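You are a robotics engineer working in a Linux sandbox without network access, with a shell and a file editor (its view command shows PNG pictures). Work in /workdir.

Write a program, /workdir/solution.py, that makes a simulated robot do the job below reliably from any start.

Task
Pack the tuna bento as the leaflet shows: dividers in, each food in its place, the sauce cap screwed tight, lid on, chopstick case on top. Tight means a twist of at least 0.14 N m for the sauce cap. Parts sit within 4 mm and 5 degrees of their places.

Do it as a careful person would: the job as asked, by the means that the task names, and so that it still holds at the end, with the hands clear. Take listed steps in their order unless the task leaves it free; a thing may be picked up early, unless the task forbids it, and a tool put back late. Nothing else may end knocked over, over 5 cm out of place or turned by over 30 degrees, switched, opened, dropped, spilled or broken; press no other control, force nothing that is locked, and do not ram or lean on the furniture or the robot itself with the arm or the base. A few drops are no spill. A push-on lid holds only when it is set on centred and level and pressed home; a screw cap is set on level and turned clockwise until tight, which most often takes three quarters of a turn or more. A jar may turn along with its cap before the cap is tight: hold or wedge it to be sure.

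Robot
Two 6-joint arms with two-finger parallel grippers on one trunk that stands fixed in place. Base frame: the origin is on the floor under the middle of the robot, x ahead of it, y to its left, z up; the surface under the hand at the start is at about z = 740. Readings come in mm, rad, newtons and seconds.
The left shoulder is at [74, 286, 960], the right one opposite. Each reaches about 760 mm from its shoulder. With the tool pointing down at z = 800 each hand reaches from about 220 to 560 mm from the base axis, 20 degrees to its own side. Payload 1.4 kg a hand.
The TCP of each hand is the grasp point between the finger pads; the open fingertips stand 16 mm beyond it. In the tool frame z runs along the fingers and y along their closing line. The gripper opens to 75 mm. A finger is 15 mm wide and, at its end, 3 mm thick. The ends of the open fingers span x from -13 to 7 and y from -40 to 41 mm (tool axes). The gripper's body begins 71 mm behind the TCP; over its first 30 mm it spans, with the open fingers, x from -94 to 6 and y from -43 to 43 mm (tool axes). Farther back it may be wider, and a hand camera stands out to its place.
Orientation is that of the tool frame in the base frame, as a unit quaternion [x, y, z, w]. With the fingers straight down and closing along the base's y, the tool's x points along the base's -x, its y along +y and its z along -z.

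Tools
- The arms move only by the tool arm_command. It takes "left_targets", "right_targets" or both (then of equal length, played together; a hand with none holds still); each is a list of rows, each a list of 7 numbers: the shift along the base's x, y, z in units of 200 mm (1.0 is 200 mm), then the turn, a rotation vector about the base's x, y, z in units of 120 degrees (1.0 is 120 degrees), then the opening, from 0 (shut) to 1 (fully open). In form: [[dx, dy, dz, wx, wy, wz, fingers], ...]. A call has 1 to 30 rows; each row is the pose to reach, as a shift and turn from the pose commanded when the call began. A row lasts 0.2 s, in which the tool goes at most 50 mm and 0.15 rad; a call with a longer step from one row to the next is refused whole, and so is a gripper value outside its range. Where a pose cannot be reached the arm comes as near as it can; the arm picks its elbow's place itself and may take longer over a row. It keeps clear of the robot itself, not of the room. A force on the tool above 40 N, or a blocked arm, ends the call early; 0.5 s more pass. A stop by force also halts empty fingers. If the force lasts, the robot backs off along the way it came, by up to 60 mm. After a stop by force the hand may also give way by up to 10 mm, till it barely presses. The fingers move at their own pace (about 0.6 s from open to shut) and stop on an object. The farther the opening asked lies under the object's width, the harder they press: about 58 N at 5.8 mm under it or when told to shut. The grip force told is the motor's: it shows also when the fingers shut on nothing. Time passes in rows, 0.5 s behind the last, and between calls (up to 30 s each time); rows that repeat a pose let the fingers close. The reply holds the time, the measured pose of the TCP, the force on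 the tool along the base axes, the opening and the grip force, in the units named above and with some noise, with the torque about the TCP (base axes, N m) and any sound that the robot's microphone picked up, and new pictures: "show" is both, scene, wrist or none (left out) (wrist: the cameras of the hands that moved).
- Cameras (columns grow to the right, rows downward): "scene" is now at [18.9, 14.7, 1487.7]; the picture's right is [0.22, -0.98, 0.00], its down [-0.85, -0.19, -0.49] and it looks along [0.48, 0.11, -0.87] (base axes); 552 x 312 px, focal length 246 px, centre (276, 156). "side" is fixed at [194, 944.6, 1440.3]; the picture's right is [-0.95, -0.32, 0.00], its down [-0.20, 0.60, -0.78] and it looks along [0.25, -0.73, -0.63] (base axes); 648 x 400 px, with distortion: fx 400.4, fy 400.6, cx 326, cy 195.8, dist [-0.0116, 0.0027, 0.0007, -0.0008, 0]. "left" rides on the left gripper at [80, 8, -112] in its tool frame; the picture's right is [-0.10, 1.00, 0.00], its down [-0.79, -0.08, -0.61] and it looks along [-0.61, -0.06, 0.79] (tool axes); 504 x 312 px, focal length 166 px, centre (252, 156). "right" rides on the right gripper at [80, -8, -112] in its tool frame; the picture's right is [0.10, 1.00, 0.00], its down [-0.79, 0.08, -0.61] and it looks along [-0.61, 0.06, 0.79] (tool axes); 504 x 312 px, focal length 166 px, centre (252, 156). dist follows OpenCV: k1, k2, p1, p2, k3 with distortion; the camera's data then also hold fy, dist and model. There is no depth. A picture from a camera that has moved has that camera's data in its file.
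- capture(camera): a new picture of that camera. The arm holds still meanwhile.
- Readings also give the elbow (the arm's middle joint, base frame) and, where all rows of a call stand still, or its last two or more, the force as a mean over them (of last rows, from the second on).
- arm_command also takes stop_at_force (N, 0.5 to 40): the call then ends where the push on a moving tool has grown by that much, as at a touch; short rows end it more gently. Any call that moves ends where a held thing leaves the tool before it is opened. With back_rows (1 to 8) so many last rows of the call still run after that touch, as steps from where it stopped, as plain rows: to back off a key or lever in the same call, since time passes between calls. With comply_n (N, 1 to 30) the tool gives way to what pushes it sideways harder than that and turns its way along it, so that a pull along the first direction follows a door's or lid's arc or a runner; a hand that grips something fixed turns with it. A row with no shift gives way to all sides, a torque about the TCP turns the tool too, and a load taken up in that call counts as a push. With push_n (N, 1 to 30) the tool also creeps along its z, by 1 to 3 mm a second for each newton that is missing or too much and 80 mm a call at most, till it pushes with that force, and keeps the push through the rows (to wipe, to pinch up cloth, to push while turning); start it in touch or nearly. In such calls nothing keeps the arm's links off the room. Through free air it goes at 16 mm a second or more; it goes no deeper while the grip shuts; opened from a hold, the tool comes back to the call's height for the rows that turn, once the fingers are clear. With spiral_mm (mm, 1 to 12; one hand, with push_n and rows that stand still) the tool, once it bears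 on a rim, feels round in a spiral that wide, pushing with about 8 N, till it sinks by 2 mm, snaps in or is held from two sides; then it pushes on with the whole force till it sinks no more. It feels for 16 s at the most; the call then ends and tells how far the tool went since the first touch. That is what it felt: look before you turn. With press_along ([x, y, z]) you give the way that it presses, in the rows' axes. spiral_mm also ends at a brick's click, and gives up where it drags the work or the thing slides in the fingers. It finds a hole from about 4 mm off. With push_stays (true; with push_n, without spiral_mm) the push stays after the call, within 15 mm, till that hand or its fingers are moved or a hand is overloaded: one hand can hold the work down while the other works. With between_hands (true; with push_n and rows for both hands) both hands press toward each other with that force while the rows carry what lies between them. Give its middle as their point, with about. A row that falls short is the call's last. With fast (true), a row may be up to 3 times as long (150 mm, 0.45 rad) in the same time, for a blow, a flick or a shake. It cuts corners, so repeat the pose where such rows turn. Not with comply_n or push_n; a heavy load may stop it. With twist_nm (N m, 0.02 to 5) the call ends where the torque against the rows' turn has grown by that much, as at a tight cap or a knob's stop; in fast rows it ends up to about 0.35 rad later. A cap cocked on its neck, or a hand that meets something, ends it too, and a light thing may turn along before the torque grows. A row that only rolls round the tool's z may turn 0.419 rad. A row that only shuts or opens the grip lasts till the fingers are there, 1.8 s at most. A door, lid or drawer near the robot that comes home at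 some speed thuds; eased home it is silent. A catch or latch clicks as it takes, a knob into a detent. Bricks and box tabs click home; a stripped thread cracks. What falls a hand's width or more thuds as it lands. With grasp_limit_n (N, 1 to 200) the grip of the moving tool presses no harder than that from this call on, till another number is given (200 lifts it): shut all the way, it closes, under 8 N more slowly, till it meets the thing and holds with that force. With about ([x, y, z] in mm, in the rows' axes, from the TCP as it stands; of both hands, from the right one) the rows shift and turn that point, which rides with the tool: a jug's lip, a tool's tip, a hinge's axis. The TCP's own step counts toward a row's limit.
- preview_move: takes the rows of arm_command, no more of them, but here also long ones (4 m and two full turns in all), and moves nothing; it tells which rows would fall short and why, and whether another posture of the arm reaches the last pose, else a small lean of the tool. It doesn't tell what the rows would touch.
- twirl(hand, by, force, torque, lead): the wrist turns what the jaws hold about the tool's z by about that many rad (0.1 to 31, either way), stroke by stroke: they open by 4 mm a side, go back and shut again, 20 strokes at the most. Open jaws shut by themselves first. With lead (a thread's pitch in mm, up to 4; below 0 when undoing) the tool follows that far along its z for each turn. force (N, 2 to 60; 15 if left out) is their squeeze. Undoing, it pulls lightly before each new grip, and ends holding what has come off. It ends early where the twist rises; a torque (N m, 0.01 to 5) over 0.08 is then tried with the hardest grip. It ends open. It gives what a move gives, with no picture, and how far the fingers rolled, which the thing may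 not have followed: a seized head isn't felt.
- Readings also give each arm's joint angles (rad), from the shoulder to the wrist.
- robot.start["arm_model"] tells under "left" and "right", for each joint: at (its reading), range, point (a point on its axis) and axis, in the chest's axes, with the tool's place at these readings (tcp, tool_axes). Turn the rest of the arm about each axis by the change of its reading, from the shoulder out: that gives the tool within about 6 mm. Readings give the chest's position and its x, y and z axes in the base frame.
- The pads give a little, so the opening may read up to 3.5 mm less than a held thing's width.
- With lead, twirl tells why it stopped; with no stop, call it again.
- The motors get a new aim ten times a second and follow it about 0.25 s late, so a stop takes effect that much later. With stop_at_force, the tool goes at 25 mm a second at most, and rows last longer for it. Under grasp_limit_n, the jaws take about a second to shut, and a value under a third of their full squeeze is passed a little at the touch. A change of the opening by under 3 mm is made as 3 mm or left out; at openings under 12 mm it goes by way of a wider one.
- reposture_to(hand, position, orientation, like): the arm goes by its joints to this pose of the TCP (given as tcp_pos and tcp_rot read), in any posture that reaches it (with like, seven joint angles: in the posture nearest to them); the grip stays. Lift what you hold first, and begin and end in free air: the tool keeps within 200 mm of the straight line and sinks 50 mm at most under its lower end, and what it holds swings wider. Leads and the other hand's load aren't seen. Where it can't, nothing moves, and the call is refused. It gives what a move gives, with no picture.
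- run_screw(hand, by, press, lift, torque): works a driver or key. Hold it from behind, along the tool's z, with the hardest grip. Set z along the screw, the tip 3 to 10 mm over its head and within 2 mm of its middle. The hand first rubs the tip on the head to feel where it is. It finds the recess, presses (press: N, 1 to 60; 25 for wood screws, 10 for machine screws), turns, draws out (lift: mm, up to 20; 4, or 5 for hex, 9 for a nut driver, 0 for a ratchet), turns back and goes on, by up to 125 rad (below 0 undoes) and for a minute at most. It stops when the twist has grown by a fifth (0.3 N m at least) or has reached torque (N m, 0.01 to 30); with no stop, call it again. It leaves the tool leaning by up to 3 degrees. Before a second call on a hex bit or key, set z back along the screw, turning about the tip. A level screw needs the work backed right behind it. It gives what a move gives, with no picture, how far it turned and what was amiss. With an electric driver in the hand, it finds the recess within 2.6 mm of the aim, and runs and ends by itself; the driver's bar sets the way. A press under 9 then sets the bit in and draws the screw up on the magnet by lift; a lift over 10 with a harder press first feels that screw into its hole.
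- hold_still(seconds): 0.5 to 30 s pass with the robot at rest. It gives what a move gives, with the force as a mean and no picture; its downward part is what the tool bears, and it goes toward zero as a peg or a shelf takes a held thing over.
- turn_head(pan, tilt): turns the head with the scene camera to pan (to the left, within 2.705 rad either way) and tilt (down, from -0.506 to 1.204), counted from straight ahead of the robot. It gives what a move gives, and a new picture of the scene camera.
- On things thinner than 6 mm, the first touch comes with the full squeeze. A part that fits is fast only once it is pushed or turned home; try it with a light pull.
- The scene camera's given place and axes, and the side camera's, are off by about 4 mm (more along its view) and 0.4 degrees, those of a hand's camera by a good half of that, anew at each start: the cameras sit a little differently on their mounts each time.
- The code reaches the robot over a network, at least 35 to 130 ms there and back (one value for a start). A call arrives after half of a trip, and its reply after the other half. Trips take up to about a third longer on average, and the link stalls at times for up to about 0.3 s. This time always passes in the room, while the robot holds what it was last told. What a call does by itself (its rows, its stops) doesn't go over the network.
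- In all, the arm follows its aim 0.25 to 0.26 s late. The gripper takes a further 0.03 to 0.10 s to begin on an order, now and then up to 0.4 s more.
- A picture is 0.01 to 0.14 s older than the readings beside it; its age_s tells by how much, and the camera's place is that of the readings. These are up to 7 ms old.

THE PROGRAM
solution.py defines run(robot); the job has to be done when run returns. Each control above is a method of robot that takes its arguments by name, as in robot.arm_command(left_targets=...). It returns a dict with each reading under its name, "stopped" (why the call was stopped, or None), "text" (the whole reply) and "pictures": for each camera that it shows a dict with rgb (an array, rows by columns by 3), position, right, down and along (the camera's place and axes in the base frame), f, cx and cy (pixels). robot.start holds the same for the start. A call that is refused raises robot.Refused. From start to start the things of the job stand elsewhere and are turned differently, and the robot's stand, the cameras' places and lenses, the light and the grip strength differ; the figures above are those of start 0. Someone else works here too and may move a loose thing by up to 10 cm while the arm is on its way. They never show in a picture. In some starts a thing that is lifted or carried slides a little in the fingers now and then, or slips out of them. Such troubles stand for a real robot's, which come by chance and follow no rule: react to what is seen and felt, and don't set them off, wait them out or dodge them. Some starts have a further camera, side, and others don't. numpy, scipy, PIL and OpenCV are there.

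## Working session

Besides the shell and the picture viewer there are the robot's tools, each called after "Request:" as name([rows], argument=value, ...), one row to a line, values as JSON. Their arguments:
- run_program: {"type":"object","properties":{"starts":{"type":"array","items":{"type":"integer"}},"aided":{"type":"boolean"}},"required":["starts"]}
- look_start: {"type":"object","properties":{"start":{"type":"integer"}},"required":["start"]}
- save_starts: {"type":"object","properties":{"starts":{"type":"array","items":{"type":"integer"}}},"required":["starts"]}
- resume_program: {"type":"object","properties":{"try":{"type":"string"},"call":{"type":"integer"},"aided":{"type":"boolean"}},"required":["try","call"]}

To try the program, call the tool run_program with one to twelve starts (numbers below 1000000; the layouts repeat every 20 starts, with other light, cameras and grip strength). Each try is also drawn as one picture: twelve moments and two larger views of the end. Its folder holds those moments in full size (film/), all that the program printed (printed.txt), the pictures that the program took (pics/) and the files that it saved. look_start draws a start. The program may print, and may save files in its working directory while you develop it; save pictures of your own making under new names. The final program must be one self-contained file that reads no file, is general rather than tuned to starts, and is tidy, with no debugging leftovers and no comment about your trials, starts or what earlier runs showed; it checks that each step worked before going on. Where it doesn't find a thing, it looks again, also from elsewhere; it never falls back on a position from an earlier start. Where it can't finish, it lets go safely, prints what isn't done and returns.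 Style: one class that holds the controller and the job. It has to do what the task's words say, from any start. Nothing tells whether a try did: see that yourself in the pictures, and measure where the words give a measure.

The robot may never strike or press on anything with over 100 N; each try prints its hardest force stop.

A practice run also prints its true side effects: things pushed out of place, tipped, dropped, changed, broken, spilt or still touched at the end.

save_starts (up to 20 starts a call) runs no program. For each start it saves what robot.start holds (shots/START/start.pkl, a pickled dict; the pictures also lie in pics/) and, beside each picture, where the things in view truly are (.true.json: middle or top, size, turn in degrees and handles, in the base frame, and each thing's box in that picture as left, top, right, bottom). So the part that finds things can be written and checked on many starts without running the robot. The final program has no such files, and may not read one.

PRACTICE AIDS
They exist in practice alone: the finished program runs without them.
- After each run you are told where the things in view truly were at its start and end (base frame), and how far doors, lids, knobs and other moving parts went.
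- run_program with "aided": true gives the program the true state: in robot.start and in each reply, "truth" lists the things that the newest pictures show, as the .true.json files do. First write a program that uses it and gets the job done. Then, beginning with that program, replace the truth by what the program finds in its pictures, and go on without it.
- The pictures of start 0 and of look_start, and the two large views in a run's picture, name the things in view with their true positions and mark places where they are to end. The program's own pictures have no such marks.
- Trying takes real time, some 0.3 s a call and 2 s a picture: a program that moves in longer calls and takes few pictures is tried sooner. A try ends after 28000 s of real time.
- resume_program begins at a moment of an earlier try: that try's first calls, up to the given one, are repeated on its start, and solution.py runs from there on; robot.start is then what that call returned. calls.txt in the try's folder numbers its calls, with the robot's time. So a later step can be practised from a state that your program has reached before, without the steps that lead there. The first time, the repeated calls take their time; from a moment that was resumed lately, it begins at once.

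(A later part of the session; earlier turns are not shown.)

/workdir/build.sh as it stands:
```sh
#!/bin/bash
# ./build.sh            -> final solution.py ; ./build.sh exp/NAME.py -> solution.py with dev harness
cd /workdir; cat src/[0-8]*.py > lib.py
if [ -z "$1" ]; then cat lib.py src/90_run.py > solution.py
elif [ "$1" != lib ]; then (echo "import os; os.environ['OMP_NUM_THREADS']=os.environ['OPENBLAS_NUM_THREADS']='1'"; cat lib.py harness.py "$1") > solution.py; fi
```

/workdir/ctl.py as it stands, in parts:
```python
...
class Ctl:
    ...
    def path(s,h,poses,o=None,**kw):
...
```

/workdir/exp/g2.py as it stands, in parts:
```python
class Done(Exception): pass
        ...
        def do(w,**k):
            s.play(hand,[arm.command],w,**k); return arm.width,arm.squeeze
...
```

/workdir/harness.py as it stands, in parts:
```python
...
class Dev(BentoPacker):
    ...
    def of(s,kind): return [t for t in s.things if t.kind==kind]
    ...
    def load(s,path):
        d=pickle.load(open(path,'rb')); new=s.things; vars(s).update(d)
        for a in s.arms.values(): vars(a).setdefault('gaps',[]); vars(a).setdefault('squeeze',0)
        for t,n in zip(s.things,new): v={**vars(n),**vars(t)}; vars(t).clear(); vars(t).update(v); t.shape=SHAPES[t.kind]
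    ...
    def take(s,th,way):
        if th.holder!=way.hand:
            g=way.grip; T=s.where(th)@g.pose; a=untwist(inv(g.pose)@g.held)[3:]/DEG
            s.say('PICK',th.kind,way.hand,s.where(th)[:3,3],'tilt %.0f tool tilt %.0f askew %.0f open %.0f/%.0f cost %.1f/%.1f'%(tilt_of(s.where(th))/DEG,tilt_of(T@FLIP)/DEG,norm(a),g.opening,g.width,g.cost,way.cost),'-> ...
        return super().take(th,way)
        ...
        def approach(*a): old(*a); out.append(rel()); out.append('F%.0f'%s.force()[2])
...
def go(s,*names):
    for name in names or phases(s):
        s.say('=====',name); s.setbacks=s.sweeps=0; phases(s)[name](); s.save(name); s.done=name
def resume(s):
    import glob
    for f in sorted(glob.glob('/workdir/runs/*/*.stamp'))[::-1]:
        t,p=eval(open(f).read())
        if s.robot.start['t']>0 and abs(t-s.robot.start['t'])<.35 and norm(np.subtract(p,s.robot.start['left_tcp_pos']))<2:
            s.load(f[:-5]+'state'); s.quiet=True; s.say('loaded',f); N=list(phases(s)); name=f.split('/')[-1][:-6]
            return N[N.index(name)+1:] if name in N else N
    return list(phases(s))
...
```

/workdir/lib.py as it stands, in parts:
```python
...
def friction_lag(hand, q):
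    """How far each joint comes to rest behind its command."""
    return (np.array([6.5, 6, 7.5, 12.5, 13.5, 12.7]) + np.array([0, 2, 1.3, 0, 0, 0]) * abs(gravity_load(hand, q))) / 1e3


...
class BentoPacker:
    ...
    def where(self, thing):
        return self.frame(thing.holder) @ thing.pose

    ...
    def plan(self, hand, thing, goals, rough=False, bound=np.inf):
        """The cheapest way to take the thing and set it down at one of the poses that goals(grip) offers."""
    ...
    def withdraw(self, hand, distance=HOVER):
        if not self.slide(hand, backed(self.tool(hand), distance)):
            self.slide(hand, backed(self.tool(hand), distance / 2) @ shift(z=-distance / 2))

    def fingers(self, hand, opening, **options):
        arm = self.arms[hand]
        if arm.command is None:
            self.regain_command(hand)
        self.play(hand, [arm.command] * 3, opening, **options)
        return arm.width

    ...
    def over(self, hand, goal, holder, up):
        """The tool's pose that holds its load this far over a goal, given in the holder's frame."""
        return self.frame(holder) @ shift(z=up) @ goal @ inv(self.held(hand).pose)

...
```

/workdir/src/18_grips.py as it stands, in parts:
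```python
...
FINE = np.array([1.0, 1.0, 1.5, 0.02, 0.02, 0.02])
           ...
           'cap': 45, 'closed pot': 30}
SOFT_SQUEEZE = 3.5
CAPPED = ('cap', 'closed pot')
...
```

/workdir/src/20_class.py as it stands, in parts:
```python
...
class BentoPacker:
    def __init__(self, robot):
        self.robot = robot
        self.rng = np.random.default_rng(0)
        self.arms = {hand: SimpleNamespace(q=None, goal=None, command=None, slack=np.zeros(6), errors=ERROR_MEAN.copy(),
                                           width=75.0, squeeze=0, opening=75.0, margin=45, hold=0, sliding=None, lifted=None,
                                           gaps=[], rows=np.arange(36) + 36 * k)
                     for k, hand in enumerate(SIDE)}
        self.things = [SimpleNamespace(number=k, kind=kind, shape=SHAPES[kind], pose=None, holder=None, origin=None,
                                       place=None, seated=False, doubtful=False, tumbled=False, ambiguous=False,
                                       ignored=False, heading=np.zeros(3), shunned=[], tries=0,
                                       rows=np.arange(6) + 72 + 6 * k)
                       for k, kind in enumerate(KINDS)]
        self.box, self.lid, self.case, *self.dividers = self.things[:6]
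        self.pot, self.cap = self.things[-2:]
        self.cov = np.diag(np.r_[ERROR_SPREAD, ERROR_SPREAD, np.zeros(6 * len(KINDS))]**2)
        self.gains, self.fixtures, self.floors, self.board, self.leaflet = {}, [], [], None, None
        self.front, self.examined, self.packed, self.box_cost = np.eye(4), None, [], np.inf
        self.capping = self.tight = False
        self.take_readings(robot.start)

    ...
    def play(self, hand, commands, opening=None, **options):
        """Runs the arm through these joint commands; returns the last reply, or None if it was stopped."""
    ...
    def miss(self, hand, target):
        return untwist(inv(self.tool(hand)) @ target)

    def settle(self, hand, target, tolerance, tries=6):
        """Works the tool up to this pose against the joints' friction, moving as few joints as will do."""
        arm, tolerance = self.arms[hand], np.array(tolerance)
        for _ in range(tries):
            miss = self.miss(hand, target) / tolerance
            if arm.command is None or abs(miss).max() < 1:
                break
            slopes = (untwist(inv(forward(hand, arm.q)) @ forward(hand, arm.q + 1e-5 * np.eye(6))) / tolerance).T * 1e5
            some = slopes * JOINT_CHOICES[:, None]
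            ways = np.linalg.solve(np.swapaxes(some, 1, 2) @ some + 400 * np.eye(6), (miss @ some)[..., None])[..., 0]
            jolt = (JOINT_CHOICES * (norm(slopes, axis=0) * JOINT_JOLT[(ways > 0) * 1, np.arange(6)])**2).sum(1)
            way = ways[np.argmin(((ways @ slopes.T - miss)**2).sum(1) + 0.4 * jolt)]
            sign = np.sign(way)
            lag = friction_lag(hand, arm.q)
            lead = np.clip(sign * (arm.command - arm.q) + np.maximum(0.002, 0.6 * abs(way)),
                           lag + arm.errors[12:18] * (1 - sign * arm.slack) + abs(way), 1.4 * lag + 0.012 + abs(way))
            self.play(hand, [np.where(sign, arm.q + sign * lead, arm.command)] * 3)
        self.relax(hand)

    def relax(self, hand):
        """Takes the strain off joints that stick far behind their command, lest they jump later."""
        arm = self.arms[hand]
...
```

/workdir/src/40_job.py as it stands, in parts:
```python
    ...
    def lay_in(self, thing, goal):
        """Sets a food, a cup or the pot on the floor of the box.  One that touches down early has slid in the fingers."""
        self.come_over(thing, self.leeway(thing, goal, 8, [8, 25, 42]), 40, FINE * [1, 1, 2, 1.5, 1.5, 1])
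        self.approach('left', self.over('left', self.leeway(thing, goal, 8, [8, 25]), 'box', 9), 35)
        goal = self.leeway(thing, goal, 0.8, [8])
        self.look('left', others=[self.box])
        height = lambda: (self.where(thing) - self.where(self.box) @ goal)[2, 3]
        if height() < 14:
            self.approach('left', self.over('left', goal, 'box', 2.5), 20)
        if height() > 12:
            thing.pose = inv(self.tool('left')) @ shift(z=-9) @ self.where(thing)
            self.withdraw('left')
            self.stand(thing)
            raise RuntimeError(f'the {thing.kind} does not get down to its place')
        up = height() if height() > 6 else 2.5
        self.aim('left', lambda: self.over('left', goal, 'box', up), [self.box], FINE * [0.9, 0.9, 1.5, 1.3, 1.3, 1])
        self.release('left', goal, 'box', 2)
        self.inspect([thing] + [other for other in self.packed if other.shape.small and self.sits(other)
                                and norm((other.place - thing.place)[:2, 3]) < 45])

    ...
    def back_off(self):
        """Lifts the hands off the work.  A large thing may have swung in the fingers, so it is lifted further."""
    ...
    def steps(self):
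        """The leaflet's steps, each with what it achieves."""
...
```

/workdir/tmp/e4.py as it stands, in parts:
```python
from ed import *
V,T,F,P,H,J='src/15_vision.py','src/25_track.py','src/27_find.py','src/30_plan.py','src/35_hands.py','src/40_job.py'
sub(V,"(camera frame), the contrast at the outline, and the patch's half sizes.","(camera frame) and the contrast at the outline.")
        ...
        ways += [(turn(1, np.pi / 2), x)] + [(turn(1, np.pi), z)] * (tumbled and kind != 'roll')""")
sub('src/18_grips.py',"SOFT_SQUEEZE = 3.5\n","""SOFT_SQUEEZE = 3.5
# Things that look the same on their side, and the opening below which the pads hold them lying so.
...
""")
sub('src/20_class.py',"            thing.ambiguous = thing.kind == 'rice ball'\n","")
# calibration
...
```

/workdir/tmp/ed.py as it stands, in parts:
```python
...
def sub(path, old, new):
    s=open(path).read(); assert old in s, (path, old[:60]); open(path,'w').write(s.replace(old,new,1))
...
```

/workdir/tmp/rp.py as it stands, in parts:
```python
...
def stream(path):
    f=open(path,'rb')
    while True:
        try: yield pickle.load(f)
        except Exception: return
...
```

```bash
cd /workdir && sed -n 1,170p src/25_track.py | grep -n "def " ; grep -n "def slide" -A32 src/*.py | cut -d- -f3- | cut -c1-140
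```

```text
3:    def view_of(self, camera, picture):
21:    def picture(self, hand):
30:    def camera(self, view):
36:    def frame(self, holder):
40:    def where(self, thing):
43:    def known(self, without=()):
47:    def blocks(self, frame=np.eye(4), without=()):
54:    def spread(self, thing, pose, sideways, up, tilt, yaw):
60:    def assume(self, thing, pose, cov, holder=None):
66:    def loosen(self, thing, sideways, up=0.0, tilt=0.0, yaw=0.0):
69:    def expect(self, view, thing, change=np.zeros(84)):
83:    def fuse(self, view, thing, seen, info):
110:    def observe(self, view, thing):
141:    def snapshot(self):
144:    def restore(self, cov, poses, errors):
151:    def choose(self, views, thing, ways):
164:    def shown(self, view, thing):
src/30_plan.py:74:    def slide(self, hand, tool, speed=60, rest=2, **options):
        """Moves the tool straight to this pose, at about so many mm a second."""
        arm = self.arms[hand]
        if arm.command is None:
            self.regain_command(hand)
        path = self.joints_for(hand, straight(true_tool(hand, arm.goal, arm.slack, arm.errors), tool, speed / 5))
        if joint_margin(path[-1]) < -0.01:
            return None
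        return self.follow(hand, np.clip(path, JOINT_LOW, JOINT_HIGH), rest=rest, **options)

    def park(self, hand):
        if abs(self.arms[hand].q - PARKED[hand]).max() > 0.1:
            self.travel(hand, PARKED[hand], 75)

    def use(self, hand):
        """Gets the other arm out of this one's way."""
        for other in SIDE:
            if other != hand:
                self.park(other)

    # ------------------------------------------------------------ choosing views

    def outlooks(self, hand, points, heights, count=9000):
        """Random poses in reach near these points, and which points each one's camera sees beside the fingers."""
        draw = lambda low, high: self.rng.uniform(low, high, count)
        x, y, _ = points[self.rng.integers(len(points), size=count)].T
        reach = heights[1] - BOARD_Z
        tools = (shift(x + draw(-reach - 60, reach / 2), y + draw(-reach - 60, reach + 60), draw(*heights))
                 @ turn(2, draw(-np.pi, np.pi)) @ turn(0, draw(-0.4, 0.4)) @ turn(1, draw(-0.7, 0.5)) @ FLIP)
        tools = tools[self.awkwardness(hand, tools) < 1]
        return tools, in_sight(hand, tools, points)

    def calibrate(self, hand, count=7):
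```

```bash
cd /workdir && sed -n 60,106p src/05_arm.py; python - <<'E'
import sys; sys.path.insert(0,'tmp')
from rp import stream
import numpy as np
np.set_printoptions(precision=1,suppress=True,linewidth=200)
prev=None
for n,name,kw,r in stream('runs/042_start106/calls.pkl'):
    if 648<=n<=681 and 'right_joint angles' in r:
        q=np.array(r['right_joint angles'])[[0,1,3,4,5,6]]; rows=np.array(kw.get('right_targets',[[0]*7]))
        print(n,'dq',(q-(q if prev is None else prev))*1e3,'row',rows[-1,:3]*200,rows[-1,3:6]*2094,'pos',r['right_tcp_pos'], q.round(2).tolist() if n in(648,672) else ''); prev=q
E
```

```text
def friction_lag(hand, q):
    """How far each joint comes to rest behind its command."""
    return (np.array([6.5, 6, 7.5, 12.5, 13.5, 12.7]) + np.array([0, 2, 1.3, 0, 0, 0]) * abs(gravity_load(hand, q))) / 1e3


# An arm's errors, six numbers each: joint offset, sag per N m, play, wander, camera mount, arm base.
ERROR_MEAN = DEG * np.array([[0] * 6, [0, 0.03, 0, 0.4, 0.05, 0], [0.16, 0.07, 0.04, 0.04, 0.09, 0.08],
                             [0] * 6, [0] * 6, [0] * 6]).ravel()
ERROR_SPREAD = np.r_[DEG * np.array([1.2, 1.8, 1.8, 2.8, 2.2, 2.5, 0, 0.08, 0.15, 0.3, 0.4, 0]),
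                     DEG * np.array([0.05] * 6 + [0.1, 0.12, 0.14, 0.2, 0.2, 0.2]),
                     [1.6, 1.3, 2.0], [0.25 * DEG] * 3, [2.5, 2.5, 2.0], [0.35 * DEG] * 3]
WANDER = slice(18, 24)


def true_tool(hand, q, slack, errors):
    """The tool's pose at these readings; slack tells at which end of its play each joint stands."""
    offset, sag, play, wander, _, base = np.moveaxis(errors.reshape(errors.shape[:-1] + (6, 6)), -2, 0)
    load = gravity_load(hand, q)
    droop = sag * load + np.array([0, 0, 0, 0.08, 0.08, 0]) * DEG * np.tanh(load / 0.08)
    foot = shift(60, 300 * SIDE[hand], 900)
    return foot @ twist(base) @ inv(foot) @ forward(hand, q + offset + droop - play * slack + wander)


def true_mount(hand, errors):
    return CAMERA_MOUNT[hand] @ twist(errors[..., 24:30])


def finger_points(opening, step, hull=True):
    """Points on the edges of both fingers, in the tool's frame.  They look hollowed, but touch like their hull."""
    height = np.r_[np.arange(0, 48, step), 48, 60, 73, 87]
    front = np.interp(height, *([0, 87], [-8, -78]) if hull else ([0, 8, 16, 29, 43, 87], [-8, -11, -14, -22, -35, -78]))
    thick = np.interp(height, *([0, 87], [3, 20]) if hull else ([0, 12, 43, 87], [3, 3.7, 10, 21]))
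    rear, half = np.interp(height, [0, 8, 16], [4, 6, 7]), opening / 2 + 0 * height
    lines = [(front, half), (front, half + (thick if hull else 3)), ((front + rear) / 2, half + thick),
             (rear, half + thick), (rear, half)]
    one = np.vstack([np.c_[x, y, 16 - height] for x, y in lines])
    return np.stack([one, one * [1, -1, 1]])


BODY_POINTS = np.vstack([np.c_[tuple(grid(np.linspace(-94, 6, 6), np.linspace(-46, 46, 5), [-71, -101]))],
                         np.c_[tuple(grid([-84, -44, -4], [-40, 0, 40], [-140, -180, -220]))],
                         np.c_[tuple(grid([30, 55, 75], [-22, 0, 22], [-104, -150]))],
                         [(x, y, z) for x, z in ((92, -105), (104, -120), (104, -150)) for y in (-22, 0, 22)]])


648 dq [0. 0. 0. 0. 0. 0.] row [ 24.9 -51.2  -3.9] [  548.    249.  -1272.8] pos [678.3, -298.9, 837.5] [-0.06, 1.19, 0.63, 0.72, 1.25, -0.35]
651 dq [  1.  30.  40. -49.   0.   0.] row [ -6.2   3.4 -30.9] [-0.4 33.5  0.7] pos [675.7, -298.5, 810.5] 
653 dq [ -1. -14. -26.  12.   2.   6.] row [ 3.3 -0.  15.2] [ 1.4 -8.7 -3. ] pos [680.7, -299.1, 825.8] 
654 dq [ 1. 21. 24. -7. -2.  0.] row [ -4.    5.1 -13.1] [25.5 10.7 16. ] pos [673.7, -298.0, 806.2] 
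655 dq [  0. -19. -45.  23.  -2.   3.] row [ 4.5 -0.3 18.4] [ -0.9 -15.1  -0. ] pos [682.1, -298.3, 831.6] 
656 dq [  0.  21.  37. -12.   0.  -5.] row [ -3.   -1.  -14.2] [-15.4   3.3  24. ] pos [673.2, -297.3, 806.9] 
657 dq [ -1. -18. -35.  14.   5.  -2.] row [ 4.3 -5.3 15.5] [-26.5 -12.3 -16.7] pos [680.7, -299.3, 828.2] 
658 dq [ 1. 21.  9.  1. -1.  5.] row [ -5.1   6.4 -16.1] [42. 22. -7.] pos [675.3, -298.5, 812.3] 
659 dq [ 0. -9. 17. -8.  0.  0.] row [ 2.4 -1.6  7.5] [-9.  -8.1 -2.5] pos [674.4, -298.2, 812.4] 
661 dq [ -1.  -8. -21.   7.  -2.   0.] row [1.7 1.7 7.6] [ 8.7 -7.3  6. ] pos [678.8, -298.5, 823.9] 
662 dq [  0.  21.  28. -11.  -5.   0.] row [ -3.    0.5 -12.4] [ 2.3 10.2  1.1] pos [671.3, -297.3, 803.4] 
663 dq [  0. -25. -40.  18.   0.   4.] row [ 3.4  0.2 16.2] [ 4.4 -9.8 -7.7] pos [680.9, -297.9, 830.9] 
664 dq [ 0. 23. 23. -7.  0.  3.] row [ -3.5   0.2 -15.2] [ 0.8 12.7  0. ] pos [673.4, -297.3, 808.9] 
665 dq [  0. -21. -32.  17.   0.  -3.] row [ 4.3 -1.1 15.7] [-14.8 -22.8  24.2] pos [680.2, -298.0, 831.3] 
666 dq [  0.  37.  42. -26.  -2.  -2.] row [ -4.1   0.2 -16.1] [ 0.9 15.2  0. ] pos [670.7, -297.2, 797.2] 
668 dq [  0. -32. -82.  54.  -2.   0.] row [ 6.7 -0.5 26.6] [ -2.9 -27.4   1.8] pos [681.5, -297.2, 839.2] 
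669 dq [  0.  26.  -4. -21.   9.  -7.] row [  1.2  -6.2 -23.7] [-31.2  13.6 -19.1] pos [684.4, -299.4, 827.3] 
670 dq [ 0. 32. 27. 14.  3.  4.] row [ -9.1   1.7 -12.6] [ 17.4  44.4 -23.1] pos [670.4, -299.4, 797.3] 
671 dq [  0. -12. -72.  51. -10.   0.] row [ 4.9  5.9 27. ] [ 31.1 -24.2  20.3] pos [676.8, -297.8, 824.8] 
672 dq [  0.  45.  21. -25.   0.  -2.] row [ -1.9  -1.2 -13.7] [-16.8   1.4  26.6] pos [670.9, -297.4, 792.7] [-0.06, 1.31, 0.54, 0.77, 1.25, -0.34]
673 dq [  0. -21.   7.  63.   0.  -2.] row [ 5.7 -0.4 30. ] [ -1.9 -30.4  -0. ] pos [658.6, -296.3, 798.6] 
675 dq [  1.  -7.  11. -14.   0.   2.] row [0 0 0] [0 0 0] pos [660.7, -296.2, 799.9] 
676 dq [   9.  -31.  115. -185.   16.    3.] row [21.   6.8  3.9] [ -18.2 -117.2  -11.6] pos [678.9, -293.6, 794.4] 
678 dq [ 0.  3. 17. -7. -9.  4.] row [-1.7  6.  -2.5] [30.2  2.4 21.1] pos [675.5, -291.5, 787.5] 
679 dq [ 0. -3.  9. -5.  0.  0.] row [-0.3 -3.3 -1. ] [-7.2  5.5 -6.7] pos [675.0, -291.6, 787.3] 
681 dq [ 0. -2.  3. -2. -2.  0.] row [0. 0. 0.] [-0.  0. -0.] pos [675.1, -291.3, 787.8] 
```

```bash
cd /workdir && cat > tmp/s1.py <<'E'
import sys,glob; sys.path.insert(0,'tmp')
from rp import stream
import numpy as np
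for d in sum([sorted(glob.glob(f'runs/{r}_start*')) for r in sys.argv[1:]],[]):
    last={}; big=[]; tot=0; sizes=[]
    for n,name,kw,r in stream(d+'/calls.pkl'):
        for h in('left','right'):
            if h+'_tcp_pos' not in r: continue
            p=np.array(r[h+'_tcp_pos']); rows=np.array(kw.get(h+'_targets',[[0]*7]))
            if len(rows)==3 and np.ptp(rows,axis=0).max()==0 and abs(rows[0,:6]).max()>1e-6:
                tot+=1; m=np.linalg.norm(p-last[h]); sizes.append(m)
                if m>9: big.append('%d%s:%.0f'%(n,h[0],(p-last[h])[2]))
            last[h]=p
    print(d[5:],'calls',n,'settles',tot,'p50/90/99',np.percentile(sizes,[50,90,99]).round(1),' '.join(big)[:420])
E
python tmp/s1.py 042
```

```text
042_start101 calls 968 settles 86 p50/90/99 [2.2 5.7 9.1] 746l:-11
042_start106 calls 1171 settles 123 p50/90/99 [ 3.6 20.3 34.9] 522l:14 653r:15 654r:-20 655r:25 656r:-25 657r:21 658r:-16 661r:12 662r:-20 663r:28 664r:-22 665r:22 666r:-34 668r:42 669r:-12 670r:-30 671r:28 672r:-32 673r:6 862l:-8 917l:-11
042_start107 calls 1111 settles 120 p50/90/99 [ 3.2  6.3 11.6] 732r:10 733r:-8 735r:11 880l:-9 1097l:7
042_start108 calls 1192 settles 104 p50/90/99 [1.9 3.9 6. ] 
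042_start109 calls 1213 settles 148 p50/90/99 [3.1 5.6 9.1] 385l:-2 1022l:-9 1048r:-0
042_start112 calls 1199 settles 146 p50/90/99 [ 2.9  7.2 15.5] 559r:-7 583l:-5 789l:-4 881l:11 882l:-17 1020l:-10
042_start115 calls 1356 settles 151 p50/90/99 [ 3.   6.5 10.9] 594l:11 1035l:-11 1305l:8 1315l:-11
042_start119 calls 1291 settles 186 p50/90/99 [2.5 5.8 8.6] 752l:-2 890l:-6
```

```bash
cd /workdir && cp -r src src_ctx15 && cat tmp/ed.py && python - <<'E'
import sys; sys.path.insert(0,'tmp')
from ed import sub
sub('src/18_grips.py','SOFT_SQUEEZE = 3.5','SOFT_SQUEEZE = 1.2')
sub('src/20_class.py','''        """Works the tool up to this pose against the joints' friction, moving as few joints as will do."""''','''        """Works the tool up to this pose against the joints' friction, moving as few joints as will do.
        An outstretched arm swings past its aim, and is then given smaller steps."""''')
sub('src/20_class.py','''            way = ways[np.argmin(((ways @ slopes.T - miss)**2).sum(1) + 0.4 * jolt)]
            sign = np.sign(way)
            lag = friction_lag(hand, arm.q)
''','''            way = arm.pace * ways[np.argmin(((ways @ slopes.T - miss)**2).sum(1) + 0.4 * jolt)]
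            sign, lag = np.sign(way), friction_lag(hand, arm.q) * (0.7 + 0.3 * arm.pace)
''')
sub('src/20_class.py','''            self.play(hand, [np.where(sign, arm.q + sign * lead, arm.command)] * 3)
''','''            self.play(hand, [np.where(sign, arm.q + sign * lead, arm.command)] * 3)
            before, after = (miss * tolerance)[:3], self.miss(hand, target)[:3]
            swung = norm(before) > 3.5 and after @ before < -0.6 * before @ before
            arm.pace = np.clip(arm.pace * (0.45 if swung else 1.25), 0.2, 1)
''')
sub('src/20_class.py','gaps=[], rows=','gaps=[], pace=1.0, rows=')
sub('src/40_job.py','''        if height() < 14:
            self.approach(''','''        if height() < 14:
            self.settle('left', self.over('left', goal, 'box', 9), FINE * [1.3, 1.3, 3, 2, 2, 2], 3)
            self.approach(''')
sub('harness.py',"vars(a).setdefault('gaps',[]);","vars(a).setdefault('gaps',[]); vars(a).setdefault('pace',1.);")
E
cat > exp/g3.py <<'E'
class Done(Exception): pass
def griptest(s,lim):
    go(s,'survey'); rng=np.random.default_rng(1)
    def grasp(hand,th,g):
        out=[]; arm=s.arms[hand]; W=g.width
        for rep in range(40):
            s.fingers(hand,0,grasp_limit_n=lim); out.append((arm.width,arm.squeeze)); s.fingers(hand,min(W+rng.uniform(6,12),g.opening))
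        o=np.array(out); k=.9 if th.kind=='roll' else 3.2; t=o[:,0]+o[:,1]/k
        print('GRIP',lim,th.kind,W,'w',np.percentile(o[:,0],[0,50,100]),'F',np.percentile(o[:,1],[0,20,50,95,100]),'dent %.1f'%(np.median(t[:3])-np.median(t[-5:])),' '.join('%d:%.1f/%.1f'%(i,*r) for i,r in enumerate(out) if r[1]>7.5)); s.fingers(hand,g.opening); raise Done
    s.grasp=grasp
    for kind in ('tuna','omelette','roll','ginger cup','tuna','omelette','roll','bean cup','tuna'):
        ths=[t for t in s.of(kind) if t.pose is not None and not t.doubtful and not t.tries]
        narrow=len(ths)==1 and kind in('tuna','omelette')
        ways=[(s.plan(h,t,lambda g:(s.where(t)[None],np.array([2.*((g.width<28)!=narrow)])),False,8),t) for t in ths for h in ['right','left']]
        ways=[w for w in ways if w[0]]
        if not ways: continue
        w,th=min(ways,key=lambda w:w[0].cost); th.tries=1
        try: s.take(th,w)
        except Done: s.withdraw(w.hand)
        except RuntimeError as e: print(e); s.back_off()
def experiment(s):
    s.quiet=True; n=int(os.getcwd().split('start')[-1])
    if n>=200: griptest(s,[1.2,2][n//20%2])
    else: go(s,*resume(s))
E
./build.sh exp/j1.py && timeout 280 python mock.py 4 2>&1 | tail -4; ./build.sh exp/g3.py
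```

```text
import os; os.chdir('/workdir')
def sub(path, old, new):
    s=open(path).read(); assert old in s, (path, old[:60]); open(path,'w').write(s.replace(old,new,1))
def between(path, a, b, new):
    s=open(path).read(); i=s.index(a); j=s.index(b,i) if b else len(s); open(path,'w').write(s[:i]+new+s[j:])
[735] t=1281 SITS case [ 0.3 -1.4  0. ] yaw 0.0 tilt 0.0  
[735] t=1281 state saved case
[735] t=1281 done case  real 62 cpu 63
   sim 1281 s, cpu 62 s
```

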